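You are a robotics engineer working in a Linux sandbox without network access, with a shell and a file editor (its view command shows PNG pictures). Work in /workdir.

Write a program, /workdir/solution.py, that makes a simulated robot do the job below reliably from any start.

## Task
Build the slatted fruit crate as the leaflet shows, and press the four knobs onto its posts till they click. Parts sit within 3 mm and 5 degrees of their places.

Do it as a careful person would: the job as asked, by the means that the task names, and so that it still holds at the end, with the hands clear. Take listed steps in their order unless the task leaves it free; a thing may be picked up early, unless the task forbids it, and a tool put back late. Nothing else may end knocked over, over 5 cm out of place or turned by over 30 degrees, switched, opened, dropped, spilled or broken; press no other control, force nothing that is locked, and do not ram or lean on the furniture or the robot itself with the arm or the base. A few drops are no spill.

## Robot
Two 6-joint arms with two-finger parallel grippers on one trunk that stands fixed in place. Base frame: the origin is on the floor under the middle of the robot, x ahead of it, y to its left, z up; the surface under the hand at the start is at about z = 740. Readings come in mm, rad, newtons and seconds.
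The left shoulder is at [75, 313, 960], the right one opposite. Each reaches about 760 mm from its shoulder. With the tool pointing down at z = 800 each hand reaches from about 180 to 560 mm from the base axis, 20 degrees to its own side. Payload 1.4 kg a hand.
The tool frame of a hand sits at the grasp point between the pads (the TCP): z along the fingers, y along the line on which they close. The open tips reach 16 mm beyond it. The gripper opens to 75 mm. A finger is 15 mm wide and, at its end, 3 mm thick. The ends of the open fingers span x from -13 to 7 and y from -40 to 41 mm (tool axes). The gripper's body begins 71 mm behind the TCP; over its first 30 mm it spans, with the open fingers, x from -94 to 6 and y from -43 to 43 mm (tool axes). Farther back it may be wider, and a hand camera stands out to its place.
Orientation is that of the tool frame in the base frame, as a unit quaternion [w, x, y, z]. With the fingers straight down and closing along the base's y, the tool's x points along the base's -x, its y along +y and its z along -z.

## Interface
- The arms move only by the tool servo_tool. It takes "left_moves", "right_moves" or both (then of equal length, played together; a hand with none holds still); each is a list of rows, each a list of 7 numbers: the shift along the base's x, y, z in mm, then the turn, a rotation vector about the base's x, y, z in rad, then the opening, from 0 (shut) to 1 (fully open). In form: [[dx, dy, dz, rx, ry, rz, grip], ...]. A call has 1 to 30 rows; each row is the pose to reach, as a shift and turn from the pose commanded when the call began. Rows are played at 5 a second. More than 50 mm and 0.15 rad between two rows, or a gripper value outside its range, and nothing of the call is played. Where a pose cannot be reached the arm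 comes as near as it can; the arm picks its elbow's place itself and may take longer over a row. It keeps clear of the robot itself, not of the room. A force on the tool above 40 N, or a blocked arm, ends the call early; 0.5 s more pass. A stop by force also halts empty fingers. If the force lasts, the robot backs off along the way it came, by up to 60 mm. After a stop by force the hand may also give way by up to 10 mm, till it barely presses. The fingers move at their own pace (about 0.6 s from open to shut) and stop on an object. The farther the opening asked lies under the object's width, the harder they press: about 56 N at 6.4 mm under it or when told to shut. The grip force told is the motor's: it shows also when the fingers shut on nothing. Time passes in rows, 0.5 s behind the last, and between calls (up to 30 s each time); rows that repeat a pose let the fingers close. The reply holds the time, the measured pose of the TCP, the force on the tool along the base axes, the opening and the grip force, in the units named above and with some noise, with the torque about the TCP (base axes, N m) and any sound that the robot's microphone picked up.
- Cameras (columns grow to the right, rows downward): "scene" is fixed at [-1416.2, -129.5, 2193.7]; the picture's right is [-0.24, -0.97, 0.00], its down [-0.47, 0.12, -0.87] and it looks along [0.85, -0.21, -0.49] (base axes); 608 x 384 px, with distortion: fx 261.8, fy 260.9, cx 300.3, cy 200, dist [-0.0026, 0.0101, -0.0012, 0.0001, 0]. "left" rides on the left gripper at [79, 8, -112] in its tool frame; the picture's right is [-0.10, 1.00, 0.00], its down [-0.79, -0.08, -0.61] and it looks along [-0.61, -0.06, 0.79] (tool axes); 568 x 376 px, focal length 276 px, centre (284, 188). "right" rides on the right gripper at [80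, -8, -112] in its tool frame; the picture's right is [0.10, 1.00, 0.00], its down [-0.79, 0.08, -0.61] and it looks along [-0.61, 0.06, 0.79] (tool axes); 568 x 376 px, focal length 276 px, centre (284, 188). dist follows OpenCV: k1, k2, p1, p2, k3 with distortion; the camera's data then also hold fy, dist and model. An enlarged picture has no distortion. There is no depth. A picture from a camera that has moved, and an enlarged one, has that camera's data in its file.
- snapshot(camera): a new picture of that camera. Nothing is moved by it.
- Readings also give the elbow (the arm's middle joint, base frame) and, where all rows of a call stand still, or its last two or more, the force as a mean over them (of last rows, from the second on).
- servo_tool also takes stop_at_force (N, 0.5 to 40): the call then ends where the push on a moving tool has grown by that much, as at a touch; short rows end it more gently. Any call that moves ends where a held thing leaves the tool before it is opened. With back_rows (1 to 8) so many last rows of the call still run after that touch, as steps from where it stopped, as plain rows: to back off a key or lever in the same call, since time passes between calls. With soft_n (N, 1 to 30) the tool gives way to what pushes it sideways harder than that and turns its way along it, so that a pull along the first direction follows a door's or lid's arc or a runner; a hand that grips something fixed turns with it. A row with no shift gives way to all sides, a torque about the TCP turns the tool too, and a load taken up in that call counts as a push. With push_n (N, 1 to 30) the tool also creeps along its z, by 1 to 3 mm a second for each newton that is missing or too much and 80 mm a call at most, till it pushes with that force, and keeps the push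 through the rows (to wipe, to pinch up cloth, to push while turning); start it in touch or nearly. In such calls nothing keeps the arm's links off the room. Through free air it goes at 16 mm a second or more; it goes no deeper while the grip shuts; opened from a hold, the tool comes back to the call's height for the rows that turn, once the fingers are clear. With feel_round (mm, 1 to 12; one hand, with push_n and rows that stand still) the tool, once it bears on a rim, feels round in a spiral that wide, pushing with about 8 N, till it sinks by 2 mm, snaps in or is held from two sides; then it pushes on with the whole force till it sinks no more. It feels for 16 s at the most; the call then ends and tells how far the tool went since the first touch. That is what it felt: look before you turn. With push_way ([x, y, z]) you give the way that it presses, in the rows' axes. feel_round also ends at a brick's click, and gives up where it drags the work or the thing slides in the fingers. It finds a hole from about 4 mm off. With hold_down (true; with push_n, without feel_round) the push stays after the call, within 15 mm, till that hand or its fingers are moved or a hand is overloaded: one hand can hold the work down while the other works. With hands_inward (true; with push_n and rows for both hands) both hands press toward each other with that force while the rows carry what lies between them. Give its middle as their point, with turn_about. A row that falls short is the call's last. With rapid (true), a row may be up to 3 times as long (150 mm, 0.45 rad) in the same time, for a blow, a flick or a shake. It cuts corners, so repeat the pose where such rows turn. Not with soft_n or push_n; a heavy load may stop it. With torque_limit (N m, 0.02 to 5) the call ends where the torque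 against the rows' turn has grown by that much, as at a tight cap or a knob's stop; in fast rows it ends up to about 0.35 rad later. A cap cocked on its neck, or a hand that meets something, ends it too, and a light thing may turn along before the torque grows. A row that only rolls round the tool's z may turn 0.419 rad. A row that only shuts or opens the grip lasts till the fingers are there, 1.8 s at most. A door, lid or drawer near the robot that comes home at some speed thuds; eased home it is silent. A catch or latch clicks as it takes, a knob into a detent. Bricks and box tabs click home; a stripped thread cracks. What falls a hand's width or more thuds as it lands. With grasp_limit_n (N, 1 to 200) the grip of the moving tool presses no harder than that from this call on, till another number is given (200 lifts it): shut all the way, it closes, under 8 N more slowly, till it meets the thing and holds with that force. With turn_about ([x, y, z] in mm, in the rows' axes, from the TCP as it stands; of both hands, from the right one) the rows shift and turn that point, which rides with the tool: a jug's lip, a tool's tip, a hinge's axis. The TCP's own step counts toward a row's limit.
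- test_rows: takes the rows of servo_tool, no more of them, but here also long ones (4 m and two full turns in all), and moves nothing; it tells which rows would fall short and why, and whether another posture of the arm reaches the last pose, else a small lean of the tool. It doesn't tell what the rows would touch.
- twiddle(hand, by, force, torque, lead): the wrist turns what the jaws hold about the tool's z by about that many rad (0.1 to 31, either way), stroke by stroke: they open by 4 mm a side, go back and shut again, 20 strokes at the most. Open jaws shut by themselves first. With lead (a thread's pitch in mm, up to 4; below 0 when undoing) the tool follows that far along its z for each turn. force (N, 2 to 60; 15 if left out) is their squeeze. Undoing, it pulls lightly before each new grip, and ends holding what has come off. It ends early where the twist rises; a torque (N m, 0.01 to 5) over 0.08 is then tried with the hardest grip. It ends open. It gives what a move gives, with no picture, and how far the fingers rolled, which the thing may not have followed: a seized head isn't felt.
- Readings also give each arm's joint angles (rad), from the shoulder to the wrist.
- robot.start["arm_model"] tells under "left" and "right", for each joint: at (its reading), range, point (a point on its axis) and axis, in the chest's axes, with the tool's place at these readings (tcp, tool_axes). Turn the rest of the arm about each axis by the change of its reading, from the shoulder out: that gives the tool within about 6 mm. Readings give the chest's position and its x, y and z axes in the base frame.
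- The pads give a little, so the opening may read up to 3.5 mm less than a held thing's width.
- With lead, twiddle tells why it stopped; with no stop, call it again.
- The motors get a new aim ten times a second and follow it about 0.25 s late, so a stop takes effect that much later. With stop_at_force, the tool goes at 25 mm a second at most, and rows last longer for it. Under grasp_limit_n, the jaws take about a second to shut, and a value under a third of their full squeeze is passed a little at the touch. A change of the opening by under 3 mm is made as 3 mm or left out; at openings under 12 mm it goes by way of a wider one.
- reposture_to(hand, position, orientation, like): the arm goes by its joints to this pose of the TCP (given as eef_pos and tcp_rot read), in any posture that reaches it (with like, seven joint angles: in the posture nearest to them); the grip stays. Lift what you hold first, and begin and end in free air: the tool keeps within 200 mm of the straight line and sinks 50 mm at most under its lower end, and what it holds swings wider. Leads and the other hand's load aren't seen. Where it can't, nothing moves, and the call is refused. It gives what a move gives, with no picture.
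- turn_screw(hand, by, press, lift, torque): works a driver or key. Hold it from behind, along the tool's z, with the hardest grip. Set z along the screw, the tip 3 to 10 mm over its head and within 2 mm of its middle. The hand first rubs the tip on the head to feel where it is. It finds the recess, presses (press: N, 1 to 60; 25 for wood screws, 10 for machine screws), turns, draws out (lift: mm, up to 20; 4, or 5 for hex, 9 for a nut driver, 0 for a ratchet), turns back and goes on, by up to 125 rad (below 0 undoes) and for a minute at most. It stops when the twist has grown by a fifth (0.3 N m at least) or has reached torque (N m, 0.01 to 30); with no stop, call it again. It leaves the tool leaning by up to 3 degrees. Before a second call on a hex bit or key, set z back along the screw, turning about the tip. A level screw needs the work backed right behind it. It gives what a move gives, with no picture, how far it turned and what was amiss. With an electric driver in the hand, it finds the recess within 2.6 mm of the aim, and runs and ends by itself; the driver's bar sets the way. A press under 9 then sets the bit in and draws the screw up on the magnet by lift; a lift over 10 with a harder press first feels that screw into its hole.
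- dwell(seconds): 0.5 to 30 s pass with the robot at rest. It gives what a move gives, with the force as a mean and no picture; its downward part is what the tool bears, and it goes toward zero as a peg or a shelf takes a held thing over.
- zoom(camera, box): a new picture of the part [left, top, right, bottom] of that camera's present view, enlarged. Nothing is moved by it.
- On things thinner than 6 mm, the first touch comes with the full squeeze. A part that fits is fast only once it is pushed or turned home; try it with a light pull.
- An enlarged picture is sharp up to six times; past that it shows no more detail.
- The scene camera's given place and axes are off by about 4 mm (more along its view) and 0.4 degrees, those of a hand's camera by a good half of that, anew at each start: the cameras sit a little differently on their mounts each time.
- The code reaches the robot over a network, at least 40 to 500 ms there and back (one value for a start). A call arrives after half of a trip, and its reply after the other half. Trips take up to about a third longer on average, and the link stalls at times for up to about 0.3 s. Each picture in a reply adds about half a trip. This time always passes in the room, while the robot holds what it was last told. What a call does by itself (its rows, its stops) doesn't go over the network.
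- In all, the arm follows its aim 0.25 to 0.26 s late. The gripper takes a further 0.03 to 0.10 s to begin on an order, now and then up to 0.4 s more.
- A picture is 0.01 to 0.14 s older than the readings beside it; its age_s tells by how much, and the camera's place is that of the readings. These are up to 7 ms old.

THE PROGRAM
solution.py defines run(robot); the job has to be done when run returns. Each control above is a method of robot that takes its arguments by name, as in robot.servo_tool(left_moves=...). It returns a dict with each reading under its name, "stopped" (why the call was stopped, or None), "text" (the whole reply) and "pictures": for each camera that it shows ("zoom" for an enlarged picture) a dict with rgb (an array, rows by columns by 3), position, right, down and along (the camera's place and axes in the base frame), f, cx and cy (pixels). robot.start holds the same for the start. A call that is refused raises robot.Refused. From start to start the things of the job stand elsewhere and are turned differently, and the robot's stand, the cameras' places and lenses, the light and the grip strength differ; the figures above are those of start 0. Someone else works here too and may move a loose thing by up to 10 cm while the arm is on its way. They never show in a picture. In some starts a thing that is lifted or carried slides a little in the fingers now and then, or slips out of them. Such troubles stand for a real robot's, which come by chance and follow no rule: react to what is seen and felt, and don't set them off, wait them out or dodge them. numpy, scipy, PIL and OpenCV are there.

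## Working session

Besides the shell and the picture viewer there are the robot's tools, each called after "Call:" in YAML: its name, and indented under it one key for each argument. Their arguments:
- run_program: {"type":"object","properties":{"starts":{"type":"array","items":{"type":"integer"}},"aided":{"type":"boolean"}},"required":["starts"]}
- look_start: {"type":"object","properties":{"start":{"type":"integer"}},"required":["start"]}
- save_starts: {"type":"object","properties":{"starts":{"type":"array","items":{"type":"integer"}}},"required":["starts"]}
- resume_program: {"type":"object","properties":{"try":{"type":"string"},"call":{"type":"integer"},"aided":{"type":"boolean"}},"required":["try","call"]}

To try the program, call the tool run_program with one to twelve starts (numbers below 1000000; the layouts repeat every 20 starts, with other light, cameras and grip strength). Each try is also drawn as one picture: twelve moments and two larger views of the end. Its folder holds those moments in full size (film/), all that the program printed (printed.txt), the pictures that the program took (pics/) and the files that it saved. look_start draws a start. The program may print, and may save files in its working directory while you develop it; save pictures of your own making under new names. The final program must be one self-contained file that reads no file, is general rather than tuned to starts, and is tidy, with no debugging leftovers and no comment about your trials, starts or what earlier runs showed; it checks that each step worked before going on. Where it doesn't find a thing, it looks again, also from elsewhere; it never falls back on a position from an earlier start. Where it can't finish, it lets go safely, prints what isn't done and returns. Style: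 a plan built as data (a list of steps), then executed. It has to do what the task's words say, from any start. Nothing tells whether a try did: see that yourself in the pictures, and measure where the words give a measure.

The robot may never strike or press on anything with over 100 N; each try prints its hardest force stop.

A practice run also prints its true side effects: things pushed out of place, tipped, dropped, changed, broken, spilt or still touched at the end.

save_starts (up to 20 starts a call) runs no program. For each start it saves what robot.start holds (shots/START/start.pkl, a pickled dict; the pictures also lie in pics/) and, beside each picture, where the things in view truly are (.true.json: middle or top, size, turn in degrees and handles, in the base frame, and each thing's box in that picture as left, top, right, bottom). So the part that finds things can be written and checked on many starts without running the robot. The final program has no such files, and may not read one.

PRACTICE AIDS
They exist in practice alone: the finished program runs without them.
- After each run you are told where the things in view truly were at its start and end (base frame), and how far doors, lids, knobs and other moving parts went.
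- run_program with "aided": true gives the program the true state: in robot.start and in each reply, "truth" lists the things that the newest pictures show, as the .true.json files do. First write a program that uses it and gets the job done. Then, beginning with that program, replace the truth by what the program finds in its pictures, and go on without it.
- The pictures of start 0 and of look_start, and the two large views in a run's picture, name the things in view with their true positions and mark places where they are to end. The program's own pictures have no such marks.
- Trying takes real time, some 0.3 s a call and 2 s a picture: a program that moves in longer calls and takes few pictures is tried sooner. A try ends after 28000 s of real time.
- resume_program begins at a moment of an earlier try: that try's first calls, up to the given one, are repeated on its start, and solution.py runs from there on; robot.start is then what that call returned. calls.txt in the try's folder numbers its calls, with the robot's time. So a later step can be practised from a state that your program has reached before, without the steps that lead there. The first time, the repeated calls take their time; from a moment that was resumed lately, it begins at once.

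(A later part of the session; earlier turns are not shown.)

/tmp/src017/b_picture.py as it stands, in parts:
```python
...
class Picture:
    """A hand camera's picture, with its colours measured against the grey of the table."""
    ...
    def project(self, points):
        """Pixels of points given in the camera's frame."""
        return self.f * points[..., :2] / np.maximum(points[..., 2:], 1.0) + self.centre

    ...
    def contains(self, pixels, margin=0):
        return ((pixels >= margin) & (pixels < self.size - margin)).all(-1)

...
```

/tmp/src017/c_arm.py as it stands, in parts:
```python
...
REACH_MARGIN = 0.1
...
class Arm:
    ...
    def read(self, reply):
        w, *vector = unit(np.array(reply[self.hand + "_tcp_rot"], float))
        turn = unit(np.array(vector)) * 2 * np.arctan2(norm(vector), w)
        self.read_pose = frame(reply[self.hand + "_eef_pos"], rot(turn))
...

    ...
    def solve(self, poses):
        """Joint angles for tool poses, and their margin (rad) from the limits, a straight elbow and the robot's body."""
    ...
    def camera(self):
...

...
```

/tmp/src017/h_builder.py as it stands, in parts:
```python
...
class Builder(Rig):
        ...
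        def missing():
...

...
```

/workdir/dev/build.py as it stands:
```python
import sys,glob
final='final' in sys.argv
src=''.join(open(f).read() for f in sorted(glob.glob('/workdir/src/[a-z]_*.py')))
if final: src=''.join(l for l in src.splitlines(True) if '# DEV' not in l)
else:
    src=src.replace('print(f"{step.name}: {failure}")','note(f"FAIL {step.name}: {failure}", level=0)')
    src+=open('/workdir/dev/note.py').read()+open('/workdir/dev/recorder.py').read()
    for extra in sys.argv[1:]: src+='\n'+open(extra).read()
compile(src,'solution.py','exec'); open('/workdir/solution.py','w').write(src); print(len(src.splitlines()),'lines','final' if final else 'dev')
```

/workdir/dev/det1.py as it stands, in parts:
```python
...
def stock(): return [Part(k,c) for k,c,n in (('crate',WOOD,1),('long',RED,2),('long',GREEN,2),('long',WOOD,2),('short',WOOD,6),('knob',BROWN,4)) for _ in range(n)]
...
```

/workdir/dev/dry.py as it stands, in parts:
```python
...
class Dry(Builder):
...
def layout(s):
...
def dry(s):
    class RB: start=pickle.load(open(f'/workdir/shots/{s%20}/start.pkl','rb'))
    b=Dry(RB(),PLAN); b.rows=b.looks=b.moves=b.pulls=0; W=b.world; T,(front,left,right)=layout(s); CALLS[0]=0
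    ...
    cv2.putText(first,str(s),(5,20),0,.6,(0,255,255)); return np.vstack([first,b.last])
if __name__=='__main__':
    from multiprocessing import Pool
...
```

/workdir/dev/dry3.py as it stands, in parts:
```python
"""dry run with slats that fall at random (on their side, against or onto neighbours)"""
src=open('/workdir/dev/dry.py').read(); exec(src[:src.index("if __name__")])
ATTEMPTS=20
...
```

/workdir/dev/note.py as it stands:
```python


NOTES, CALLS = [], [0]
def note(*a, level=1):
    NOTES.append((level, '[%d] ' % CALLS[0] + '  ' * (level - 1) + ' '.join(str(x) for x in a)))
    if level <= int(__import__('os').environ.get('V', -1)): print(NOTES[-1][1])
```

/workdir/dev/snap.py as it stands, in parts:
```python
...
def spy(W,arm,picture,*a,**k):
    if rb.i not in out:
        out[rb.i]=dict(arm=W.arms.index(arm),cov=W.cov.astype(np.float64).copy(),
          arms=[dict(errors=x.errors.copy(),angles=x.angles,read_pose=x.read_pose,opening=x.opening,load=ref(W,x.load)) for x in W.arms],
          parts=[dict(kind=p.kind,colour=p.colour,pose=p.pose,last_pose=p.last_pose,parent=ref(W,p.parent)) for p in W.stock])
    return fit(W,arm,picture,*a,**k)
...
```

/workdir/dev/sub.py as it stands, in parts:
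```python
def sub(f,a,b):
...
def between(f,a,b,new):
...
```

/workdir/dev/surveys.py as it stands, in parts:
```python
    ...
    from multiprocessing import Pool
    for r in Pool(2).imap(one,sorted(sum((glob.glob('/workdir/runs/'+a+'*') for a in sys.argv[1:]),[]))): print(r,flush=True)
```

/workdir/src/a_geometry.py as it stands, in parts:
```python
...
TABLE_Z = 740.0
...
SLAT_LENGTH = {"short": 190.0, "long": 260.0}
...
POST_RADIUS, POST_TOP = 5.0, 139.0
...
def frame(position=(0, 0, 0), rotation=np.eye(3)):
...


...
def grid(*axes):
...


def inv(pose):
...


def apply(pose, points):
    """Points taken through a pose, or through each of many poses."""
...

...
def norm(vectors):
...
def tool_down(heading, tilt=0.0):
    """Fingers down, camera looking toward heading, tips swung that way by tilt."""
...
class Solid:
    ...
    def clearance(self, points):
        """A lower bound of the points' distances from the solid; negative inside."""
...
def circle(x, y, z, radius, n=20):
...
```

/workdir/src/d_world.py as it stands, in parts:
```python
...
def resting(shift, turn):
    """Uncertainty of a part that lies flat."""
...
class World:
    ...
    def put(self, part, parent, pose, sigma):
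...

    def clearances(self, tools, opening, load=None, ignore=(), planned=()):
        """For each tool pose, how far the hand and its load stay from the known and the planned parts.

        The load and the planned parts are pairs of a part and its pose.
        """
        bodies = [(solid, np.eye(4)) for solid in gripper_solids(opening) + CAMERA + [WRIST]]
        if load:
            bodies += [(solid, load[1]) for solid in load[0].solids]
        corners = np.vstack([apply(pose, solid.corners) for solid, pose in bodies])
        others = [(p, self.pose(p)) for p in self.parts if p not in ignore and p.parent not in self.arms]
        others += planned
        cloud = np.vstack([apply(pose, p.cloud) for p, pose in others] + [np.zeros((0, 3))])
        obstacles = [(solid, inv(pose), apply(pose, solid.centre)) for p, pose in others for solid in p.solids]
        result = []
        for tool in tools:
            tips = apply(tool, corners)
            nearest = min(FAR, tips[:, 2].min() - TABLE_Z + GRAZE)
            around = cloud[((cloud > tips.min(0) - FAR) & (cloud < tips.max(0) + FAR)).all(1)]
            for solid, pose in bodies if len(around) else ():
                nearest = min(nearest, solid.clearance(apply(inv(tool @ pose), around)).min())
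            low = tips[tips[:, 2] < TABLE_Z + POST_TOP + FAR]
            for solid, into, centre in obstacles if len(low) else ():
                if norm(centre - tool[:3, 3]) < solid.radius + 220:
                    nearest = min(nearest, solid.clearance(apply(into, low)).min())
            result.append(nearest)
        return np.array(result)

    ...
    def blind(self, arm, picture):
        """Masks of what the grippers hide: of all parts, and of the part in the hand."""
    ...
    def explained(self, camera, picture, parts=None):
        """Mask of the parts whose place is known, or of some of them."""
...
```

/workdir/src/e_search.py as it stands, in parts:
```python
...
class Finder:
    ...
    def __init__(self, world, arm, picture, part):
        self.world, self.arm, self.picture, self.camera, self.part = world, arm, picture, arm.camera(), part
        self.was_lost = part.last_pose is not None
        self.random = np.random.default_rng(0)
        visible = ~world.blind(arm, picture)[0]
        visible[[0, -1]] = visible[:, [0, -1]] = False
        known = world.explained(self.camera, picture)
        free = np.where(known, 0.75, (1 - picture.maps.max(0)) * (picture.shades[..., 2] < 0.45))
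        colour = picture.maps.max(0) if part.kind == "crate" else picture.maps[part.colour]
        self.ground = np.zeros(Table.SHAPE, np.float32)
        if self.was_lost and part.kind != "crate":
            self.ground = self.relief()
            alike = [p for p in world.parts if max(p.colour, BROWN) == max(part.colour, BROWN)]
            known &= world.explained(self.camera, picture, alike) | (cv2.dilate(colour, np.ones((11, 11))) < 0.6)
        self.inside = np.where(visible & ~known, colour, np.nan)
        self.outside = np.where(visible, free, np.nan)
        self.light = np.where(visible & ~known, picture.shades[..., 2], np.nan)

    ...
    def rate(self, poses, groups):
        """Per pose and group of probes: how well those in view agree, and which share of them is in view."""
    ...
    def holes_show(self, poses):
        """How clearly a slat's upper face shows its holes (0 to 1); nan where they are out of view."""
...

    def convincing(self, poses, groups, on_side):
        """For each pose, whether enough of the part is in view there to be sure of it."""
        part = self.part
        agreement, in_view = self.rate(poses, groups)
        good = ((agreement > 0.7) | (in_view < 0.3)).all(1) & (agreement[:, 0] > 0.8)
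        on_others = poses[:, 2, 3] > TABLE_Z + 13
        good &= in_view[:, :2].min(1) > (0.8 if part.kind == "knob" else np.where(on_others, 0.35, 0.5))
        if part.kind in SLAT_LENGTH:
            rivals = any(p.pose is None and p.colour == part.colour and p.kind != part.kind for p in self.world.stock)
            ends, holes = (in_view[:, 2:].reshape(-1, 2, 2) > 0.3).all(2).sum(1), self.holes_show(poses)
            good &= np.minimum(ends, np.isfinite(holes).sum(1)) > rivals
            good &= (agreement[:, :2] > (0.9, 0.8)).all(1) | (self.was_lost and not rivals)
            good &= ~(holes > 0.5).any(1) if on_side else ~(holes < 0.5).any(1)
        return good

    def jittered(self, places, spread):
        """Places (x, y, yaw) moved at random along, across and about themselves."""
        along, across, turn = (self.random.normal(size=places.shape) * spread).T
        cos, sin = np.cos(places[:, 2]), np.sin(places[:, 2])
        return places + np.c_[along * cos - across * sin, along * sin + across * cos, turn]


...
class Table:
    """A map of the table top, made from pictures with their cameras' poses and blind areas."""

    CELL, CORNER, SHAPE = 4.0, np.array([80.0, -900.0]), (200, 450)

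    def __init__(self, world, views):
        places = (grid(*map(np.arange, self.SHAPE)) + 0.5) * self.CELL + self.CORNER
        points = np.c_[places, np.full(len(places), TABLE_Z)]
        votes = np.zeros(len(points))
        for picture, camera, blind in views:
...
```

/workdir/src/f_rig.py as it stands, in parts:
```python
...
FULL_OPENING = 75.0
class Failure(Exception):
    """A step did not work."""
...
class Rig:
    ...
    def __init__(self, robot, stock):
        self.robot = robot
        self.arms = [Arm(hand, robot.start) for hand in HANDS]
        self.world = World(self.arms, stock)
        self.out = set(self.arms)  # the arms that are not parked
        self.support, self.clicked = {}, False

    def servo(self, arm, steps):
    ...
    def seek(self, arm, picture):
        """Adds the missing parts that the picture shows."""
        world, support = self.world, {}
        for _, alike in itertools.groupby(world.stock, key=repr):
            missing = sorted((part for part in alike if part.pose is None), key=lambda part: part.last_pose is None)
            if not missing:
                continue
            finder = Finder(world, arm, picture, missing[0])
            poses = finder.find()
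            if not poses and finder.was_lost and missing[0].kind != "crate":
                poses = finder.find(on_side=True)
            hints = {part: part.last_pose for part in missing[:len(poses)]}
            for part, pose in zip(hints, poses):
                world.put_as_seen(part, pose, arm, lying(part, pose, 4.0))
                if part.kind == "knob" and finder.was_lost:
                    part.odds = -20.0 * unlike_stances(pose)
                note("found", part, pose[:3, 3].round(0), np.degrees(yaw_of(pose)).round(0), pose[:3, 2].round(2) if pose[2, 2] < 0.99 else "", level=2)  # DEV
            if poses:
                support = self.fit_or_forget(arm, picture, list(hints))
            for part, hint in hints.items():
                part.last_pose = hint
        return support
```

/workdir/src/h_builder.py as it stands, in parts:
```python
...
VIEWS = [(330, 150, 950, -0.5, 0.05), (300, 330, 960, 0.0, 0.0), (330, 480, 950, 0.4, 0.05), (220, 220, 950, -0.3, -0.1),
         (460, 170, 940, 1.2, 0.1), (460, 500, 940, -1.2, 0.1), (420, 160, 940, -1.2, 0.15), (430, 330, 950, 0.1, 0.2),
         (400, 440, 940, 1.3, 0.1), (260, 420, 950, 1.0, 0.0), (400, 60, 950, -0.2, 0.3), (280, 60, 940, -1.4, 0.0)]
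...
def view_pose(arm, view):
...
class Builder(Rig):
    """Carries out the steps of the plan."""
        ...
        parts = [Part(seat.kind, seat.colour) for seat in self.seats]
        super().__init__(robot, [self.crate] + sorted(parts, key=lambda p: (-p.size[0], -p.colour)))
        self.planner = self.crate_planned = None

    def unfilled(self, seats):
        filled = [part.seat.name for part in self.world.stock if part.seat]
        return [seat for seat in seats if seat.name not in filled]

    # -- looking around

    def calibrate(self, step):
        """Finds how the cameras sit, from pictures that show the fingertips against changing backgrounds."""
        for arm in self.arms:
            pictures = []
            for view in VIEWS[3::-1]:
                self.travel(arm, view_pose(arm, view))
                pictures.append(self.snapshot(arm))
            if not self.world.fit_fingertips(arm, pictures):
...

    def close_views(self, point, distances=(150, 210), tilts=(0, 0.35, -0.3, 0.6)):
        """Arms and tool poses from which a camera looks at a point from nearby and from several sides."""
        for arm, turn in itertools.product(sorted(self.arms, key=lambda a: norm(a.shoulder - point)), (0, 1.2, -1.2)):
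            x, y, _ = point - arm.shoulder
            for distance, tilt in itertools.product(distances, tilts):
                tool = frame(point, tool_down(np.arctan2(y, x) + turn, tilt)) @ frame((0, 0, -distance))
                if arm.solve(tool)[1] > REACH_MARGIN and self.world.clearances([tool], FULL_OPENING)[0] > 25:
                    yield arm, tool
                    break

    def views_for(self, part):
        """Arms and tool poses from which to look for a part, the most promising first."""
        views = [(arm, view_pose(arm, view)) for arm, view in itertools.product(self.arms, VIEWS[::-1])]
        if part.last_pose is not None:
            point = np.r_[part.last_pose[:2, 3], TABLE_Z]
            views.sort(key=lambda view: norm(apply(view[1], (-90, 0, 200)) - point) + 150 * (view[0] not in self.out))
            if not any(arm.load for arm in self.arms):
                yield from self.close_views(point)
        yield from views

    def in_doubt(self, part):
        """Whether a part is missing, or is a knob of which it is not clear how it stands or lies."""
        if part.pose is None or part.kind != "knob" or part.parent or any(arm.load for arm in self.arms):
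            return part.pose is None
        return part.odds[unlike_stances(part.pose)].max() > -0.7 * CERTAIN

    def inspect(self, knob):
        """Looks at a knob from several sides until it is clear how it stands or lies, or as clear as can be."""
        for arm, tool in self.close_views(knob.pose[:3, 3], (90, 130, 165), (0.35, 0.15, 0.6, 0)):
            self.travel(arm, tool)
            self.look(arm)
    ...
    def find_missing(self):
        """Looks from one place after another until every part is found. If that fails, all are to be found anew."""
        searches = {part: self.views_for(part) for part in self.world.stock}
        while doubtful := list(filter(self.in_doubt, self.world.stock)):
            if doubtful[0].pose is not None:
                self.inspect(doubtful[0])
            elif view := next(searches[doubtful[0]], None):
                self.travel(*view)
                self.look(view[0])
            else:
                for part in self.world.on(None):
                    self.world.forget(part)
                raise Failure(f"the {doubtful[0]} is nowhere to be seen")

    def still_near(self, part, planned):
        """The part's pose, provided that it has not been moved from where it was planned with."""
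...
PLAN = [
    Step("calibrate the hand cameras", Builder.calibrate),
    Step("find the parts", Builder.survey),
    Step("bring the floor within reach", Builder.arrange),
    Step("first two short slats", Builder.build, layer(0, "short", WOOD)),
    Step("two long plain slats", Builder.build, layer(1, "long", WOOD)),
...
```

```bash
cd /workdir && export OMP_NUM_THREADS=1 OPENBLAS_NUM_THREADS=1 && cat > dev/cover.py <<'E'
"""in how many survey views is each part wholly visible?"""
src=open('/workdir/dev/dry.py').read(); exec(src[:src.index("if __name__")])
def one(s):
    class RB: start=pickle.load(open(f'/workdir/shots/{s%20}/start.pkl','rb'))
    b=Dry(RB(),PLAN); W=b.world; T,_=layout(s)
    for k,c,pose in T:
        p=next(p for p in W.stock if p.pose is None and (p.kind,p.colour)==(k,c)); W.put(p,None,pose,resting(1,.01))
    seen={p:[] for p in W.stock}
    for arm in b.arms:
        o=b.arms[1-b.arms.index(arm)]; o.read_pose=frame((230,o.side*400,980),tool_down(o.side*0.6,0.1)); o.angles=o.solve(o.read_pose)[0]
        pic=Picture(RB.start['pictures'][arm.hand])
        for v,view in enumerate(VIEWS):
            arm.read_pose=view_pose(arm,view); arm.angles=arm.solve(arm.read_pose)[0]; blind=W.blind(arm,pic)[0]; cam=arm.camera(); crate=W.explained(cam,pic,[W.stock[0]])
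            for p in W.stock:
                if p.kind=='crate': pts=np.vstack([grid([-75,-25,25,75],np.linspace(-85,85,5),[20])]); need=0.7
                elif p.kind=='knob': pts=circle(0,0,0,16,8); need=1
                else: pts=np.vstack([p.holes+(0,0,9),p.holes*1.2,p.holes*0.8]); need=1
                at=apply(inv(cam)@p.pose,pts); px=pic.project(at); ok=pic.contains(px,8)&(at[:,2]>50); ix=tuple(np.clip(px,0,pic.size-1).astype(int).T[::-1])
                ok&=~blind[ix]&(~crate[ix]|(p.kind=='crate'))
                if ok.mean()>=need and norm(at).mean()<540: seen[p].append(v)
    return '%2d '%s+' '.join('%s%d/%d'%(p.kind[0],sum(v<6 for v in seen[p]),len(seen[p])) for p in W.stock)+'  '+' '.join(str(p.pose[:2,3].round()) for p in W.stock if len(seen[p])<3)
from multiprocessing import Pool
print('\n'.join(Pool(2).map(one,range(20))))
E
python3 dev/cover.py
```

```text
 0 c2/5 l3/5 l2/2 l0/0 l1/2 l3/4 l0/1 s2/3 s3/4 s2/4 s2/5 s2/3 s0/2 k2/2 k3/4 k3/9 k3/6  [ 486. -238.] [ 481. -169.] [ 509. -346.] [ 488. -127.] [565. 593.] [360.   1.]
 1 c2/8 l1/1 l1/2 l3/3 l1/2 l1/3 l3/3 s1/3 s1/4 s4/5 s3/5 s3/4 s0/2 k4/6 k2/3 k4/6 k3/4  [ 534. -559.] [ 520. -338.] [ 524. -456.] [637. 412.]
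 2 c2/4 l1/1 l2/3 l3/4 l1/1 l1/2 l2/3 s1/3 s1/5 s0/3 s1/3 s4/5 s3/4 k4/6 k3/5 k2/6 k5/8  [ 456. -639.] [ 481. -547.] [ 435. -500.]
 3 c2/4 l0/1 l1/2 l0/0 l0/1 l2/3 l2/3 s0/4 s2/5 s2/2 s1/1 s2/2 s2/3 k3/6 k4/8 k2/5 k3/7  [ 334. -680.] [ 495. -431.] [ 210. -293.] [ 352. -562.] [333. 136.] [338. 198.] [435. 252.]
 4 c2/8 l1/4 l1/2 l3/3 l2/3 l1/3 l1/2 s1/3 s4/4 s3/4 s2/4 s0/3 s2/4 k3/4 k3/4 k3/4 k2/3  [ 469. -515.] [ 602. -163.]
 5 c0/5 l1/1 l1/2 l0/0 l2/3 l1/2 l1/2 s2/2 s0/2 s2/3 s3/4 s3/4 s4/5 k3/3 k1/3 k3/8 k4/6  [ 507. -552.] [ 501. -344.] [ 628. -635.] [ 514. -440.] [ 588. -269.] [396. -81.] [476. 128.]
 6 c2/7 l2/3 l2/2 l1/1 l0/2 l1/2 l1/1 s2/4 s4/5 s3/6 s2/4 s1/4 s0/1 k3/6 k2/3 k4/5 k3/5  [ 551. -283.] [ 520. -234.] [ 516. -412.] [ 533. -346.] [ 494. -192.] [586. 524.]
 7 c3/5 l0/0 l1/2 l1/2 l1/1 l3/4 l2/3 s2/5 s1/5 s1/3 s2/4 s4/5 s3/4 k4/5 k2/5 k3/6 k4/7  [ 569. -610.] [ 488. -439.] [ 528. -391.] [ 470. -546.]
 8 c1/6 l4/4 l0/0 l0/1 l3/4 l1/1 l1/1 s2/2 s2/3 s1/2 s1/2 s2/4 s0/0 k3/7 k2/4 k3/6 k3/4  [ 470. -188.] [ 435. -140.] [ 464. -245.] [457. -69.] [347. 221.] [495. 390.] [505. 442.] [500. 634.]
 9 c0/5 l0/0 l1/2 l2/3 l0/1 l1/3 l3/3 s1/2 s2/5 s2/4 s3/5 s3/6 s3/5 k4/5 k3/6 k1/3 k2/5  [ 629. -616.] [ 520. -388.] [ 670. -524.] [390. -93.]
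10 c0/4 l2/2 l1/2 l2/2 l3/4 l0/2 l2/2 s0/2 s0/4 s3/3 s2/4 s2/5 s3/5 k3/10 k3/4 k5/7 k2/5  [ 526. -595.] [ 520. -338.] [ 489. -285.] [ 555. -386.] [ 521. -219.] [662. 107.]
11 c1/4 l1/2 l3/4 l2/2 l3/3 l2/3 l2/2 s2/6 s0/2 s1/2 s2/3 s2/3 s2/3 k3/4 k4/5 k5/8 k4/6  [ 547. -545.] [ 487. -280.] [ 470. -230.] [596. 139.] [385. -52.]
12 c2/7 l1/2 l2/2 l2/2 l1/3 l2/3 l1/3 s1/4 s3/4 s4/6 s2/4 s3/6 s1/2 k5/6 k3/6 k4/6 k2/4  [ 589. -452.] [ 551. -280.] [ 575. -223.] [571. 461.]
13 c3/8 l1/1 l1/2 l1/4 l0/0 l1/2 l2/3 s1/5 s1/4 s0/2 s1/5 s2/2 s2/4 k2/4 k3/4 k2/5 k4/7  [ 533. -713.] [ 518. -472.] [ 537. -599.] [ 545. -537.] [532.  94.] [349. 249.]
14 c2/8 l2/2 l3/3 l1/2 l3/4 l1/2 l3/3 s1/4 s1/3 s2/5 s3/4 s3/4 s2/5 k4/7 k3/5 k2/4 k5/7  [ 479. -656.] [ 520. -334.] [ 490. -391.]
15 c4/5 l0/0 l1/3 l2/3 l1/2 l3/4 l1/2 s1/4 s1/3 s2/2 s0/4 s3/4 s0/3 k2/8 k3/8 k5/7 k4/5  [ 447. -709.] [ 581. -575.] [ 505. -335.] [324. 201.]
16 c2/5 l1/1 l1/2 l2/3 l1/1 l2/3 l2/3 s1/5 s1/2 s0/3 s1/2 s3/4 s3/3 k4/5 k3/6 k2/5 k5/8  [ 433. -648.] [ 458. -433.] [ 470. -546.] [462. -24.] [513. 190.]
17 c2/9 l3/4 l3/3 l1/1 l2/4 l2/3 l0/1 s3/5 s2/3 s2/2 s2/5 s1/2 s1/2 k2/4 k2/5 k4/6 k1/2  [ 537. -194.] [ 496. -135.] [411. 304.] [522. 455.] [606. 587.] [360. 638.]
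18 c2/5 l1/1 l1/3 l2/3 l1/1 l2/3 l3/4 s1/3 s0/4 s0/1 s4/4 s1/3 s3/4 k3/7 k5/7 k3/7 k4/6  [ 436. -655.] [ 468. -552.] [484. 140.]
19 c1/6 l1/1 l1/2 l2/3 l1/2 l1/2 l1/2 s1/2 s2/2 s2/4 s2/2 s2/4 s2/4 k4/7 k2/5 k4/6 k5/8  [ 543. -634.] [ 510. -394.] [ 509. -518.] [ 503. -440.] [ 476. -289.] [482.  71.] [396. 209.] [344. 260.]
```

```bash
cd /workdir && export OMP_NUM_THREADS=1 OPENBLAS_NUM_THREADS=1 && cat > /tmp/e.py <<'E'
exec(open('/workdir/dev/sub.py').read())
sub('e_search.py','''        self.random = np.random.default_rng(0)
        visible''','''        self.random, self.glimpses = np.random.default_rng(0), []
        visible''')
between('e_search.py','''    def convincing(self''','''    def jittered''','''    def convincing(self, poses, groups, on_side):
        """For each pose, whether enough of the part is in view to be sure of it. Other slats are noted as glimpses."""
        part = self.part
        agreement, in_view = self.rate(poses, groups)
        likely = ((agreement > 0.7) | (in_view < 0.3)).all(1) & (agreement[:, 0] > 0.8) & (in_view[:, 0] > 0.3)
        on_others = poses[:, 2, 3] > TABLE_Z + 13
        sure = likely & (in_view[:, :2].min(1) > (0.8 if part.kind == "knob" else np.where(on_others, 0.35, 0.5)))
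        if part.kind in SLAT_LENGTH:
            rivals = any(p.pose is None and p.colour == part.colour and p.kind != part.kind for p in self.world.stock)
            ends, holes = (in_view[:, 2:].reshape(-1, 2, 2) > 0.3).all(2).sum(1), self.holes_show(poses)
            sure &= np.minimum(ends, np.isfinite(holes).sum(1)) > rivals
            sure &= (agreement[:, :2] > (0.9, 0.8)).all(1) | (self.was_lost and not rivals)
            sure &= ~(holes > 0.5).any(1) if on_side else ~(holes < 0.5).any(1)
            self.glimpses += list(poses[likely, :3, 3][::-1])
        return sure

''')
sub('f_rig.py','''        self.support, self.clicked = {}, False
''','''        self.support, self.clicked, self.glimpses = {}, False, []
''')
sub('f_rig.py','''            hints = {part: part.last_pose for part in missing[:len(poses)]}
''','''            self.glimpses += finder.glimpses
            hints = {part: part.last_pose for part in missing[:len(poses)]}
''')
sub('d_world.py','''    def clearances(self, tools''','''    def is_taken(self, point):
        return any(solid.clearance(apply(inv(self.pose(part)), point)) < 10 for part in self.parts for solid in part.solids)

    def clearances(self, tools''')
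between('h_builder.py','''    def close_views(self''','''    def in_doubt''','''    def close_views(self, point, distances=(150, 210), tilts=(0, 0.35, -0.3, 0.6)):
        """Arms and tool poses from which the camera of an empty hand looks at a point from nearby, from several sides."""
        floor = TABLE_Z + (POST_TOP + 45) * (self.crate.pose is None)
        arms = [] if self.is_loaded() else sorted(self.arms, key=lambda arm: norm(arm.shoulder - point))
        for arm, turn in itertools.product(arms, (0, 1.2, -1.2)):
            x, y, _ = point - arm.shoulder
            for distance, tilt in itertools.product(distances, tilts):
                tool = frame(point, tool_down(np.arctan2(y, x) + turn, tilt)) @ frame((0, 0, -distance))
                if (tool[2, 3] > floor and arm.solve(tool)[1] > REACH_MARGIN
                        and self.world.clearances([tool], FULL_OPENING)[0] > 25):
                    yield arm, tool
                    break

    def views_for(self, part):
        """Arms and tool poses from which to look for a part: where it last was, at what was glimpsed, and all over."""
        views, visited = [(arm, view_pose(arm, view)) for arm, view in itertools.product(self.arms, VIEWS[::-1])], []
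        if part.last_pose is not None:
            point = np.r_[part.last_pose[:2, 3], TABLE_Z]
            views.sort(key=lambda view: norm(apply(view[1], (-90, 0, 200)) - point) + 150 * (view[0] not in self.out))
            yield from self.close_views(point)
        for view in views:
            while self.glimpses and part.kind in SLAT_LENGTH:
                point = self.glimpses.pop()
                if all(norm(point - other) > 60 for other in visited) and not self.world.is_taken(point):
                    visited.append(point)
                    note("glimpse", point.round(0))  # DEV
                    yield from itertools.islice(self.close_views(point), 3)
            yield view

''')
sub('h_builder.py','''        if part.pose is None or part.kind != "knob" or part.parent or any(arm.load for arm in self.arms):
''','''        if part.pose is None or part.kind != "knob" or part.parent or self.is_loaded():
''')
sub('h_builder.py','''    # -- looking around
''','''    def is_loaded(self):
        return any(arm.load for arm in self.arms)

    # -- looking around
''')
sub('h_builder.py','''                raise Failure(f"the {doubtful[0]} is nowhere to be seen")
''','''                raise Failure(f"the {doubtful[0]} is nowhere to be seen")
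        self.glimpses.clear()
''')
E
python3 /tmp/e.py && python3 dev/build.py && cat > /tmp/a.py <<'E'
src=open('/workdir/dev/surveys.py').read(); exec(src[:src.index("if __name__")])
B=Builder.look
def look(self,arm):
    B(self,arm); look.b=self
    if CALLS[0]>42: raise StopIteration
Builder.look=look
for d in sys.argv[1:]:
    try: print(one('/workdir/runs/'+d))
    except StopIteration: pass
    b=look.b; m=[p for p in b.world.stock if p.pose is None]; t=time.time()
    print(d,m,len(b.glimpses),{tuple(g[:2]//30*30) for g in b.glimpses if not b.world.is_taken(g)},time.time()-t)
    if m: print([(a.hand,t[:3,3].round()) for a,t in itertools.islice(b.views_for(m[0]),5)])
E
python3 /tmp/a.py 018_start405 > /tmp/o1 & python3 /tmp/a.py 018_start410 017_start315 | sed 's/np.float64//g'; wait; sed 's/np.float64//g' /tmp/o1
```

```text
2352 lines dev
018_start410 [long plain slat, short plain slat] 674 {((420.0), (120.0)), ((510.0), (-360.0)), ((630.0), (0.0)), ((420.0), (30.0)), ((450.0), (60.0)), ((420.0), (90.0)), ((510.0), (-390.0)), ((570.0), (-390.0)), ((420.0), (60.0)), ((540.0), (-390.0)), ((450.0), (120.0))} 0.14972257614135742
[('left', array([404., 112., 890.])), ('left', array([449.,  87., 899.])), ('left', array([449.,  87., 899.])), ('right', array([ 472., -370.,  890.])), ('right', array([ 497., -423.,  890.]))]
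017_start315 [long green slat] 486 {((420.0), (-720.0)), ((450.0), (-720.0))} 0.10308957099914551
[('right', array([ 413., -670.,  890.])), ('left', array([280.,  60., 940.])), ('left', array([400.,  60., 950.])), ('left', array([260., 420., 950.])), ('left', array([400., 440., 940.]))]
018_start405 [short plain slat] 438 {((510.0), (180.0)), ((390.0), (-90.0)), ((540.0), (180.0)), ((390.0), (-120.0)), ((360.0), (-90.0)), ((570.0), (150.0)), ((630.0), (150.0)), ((540.0), (150.0)), ((360.0), (-120.0)), ((570.0), (-330.0)), ((540.0), (240.0)), ((600.0), (150.0)), ((390.0), (-150.0))} 0.10208415985107422
[('right', array([396., -88., 899.])), ('right', array([396., -88., 899.])), ('right', array([396., -88., 899.])), ('left', array([516., 191., 890.])), ('left', array([537., 137., 890.]))]
```

```bash
cd /workdir && sed -i 's/def close_views(self, point, distances=(150, 210), /def close_views(self, point, distances=(150, 210, 270), /' src/h_builder.py && python3 dev/build.py && rm -rf /tmp/src019 && cp -r src /tmp/src019 && df -h /workdir | tail -1 && du -sh runs
```

```text
2352 lines dev
/dev/vda        252G  7.8G   74G  10% /
6.2G	runs
```

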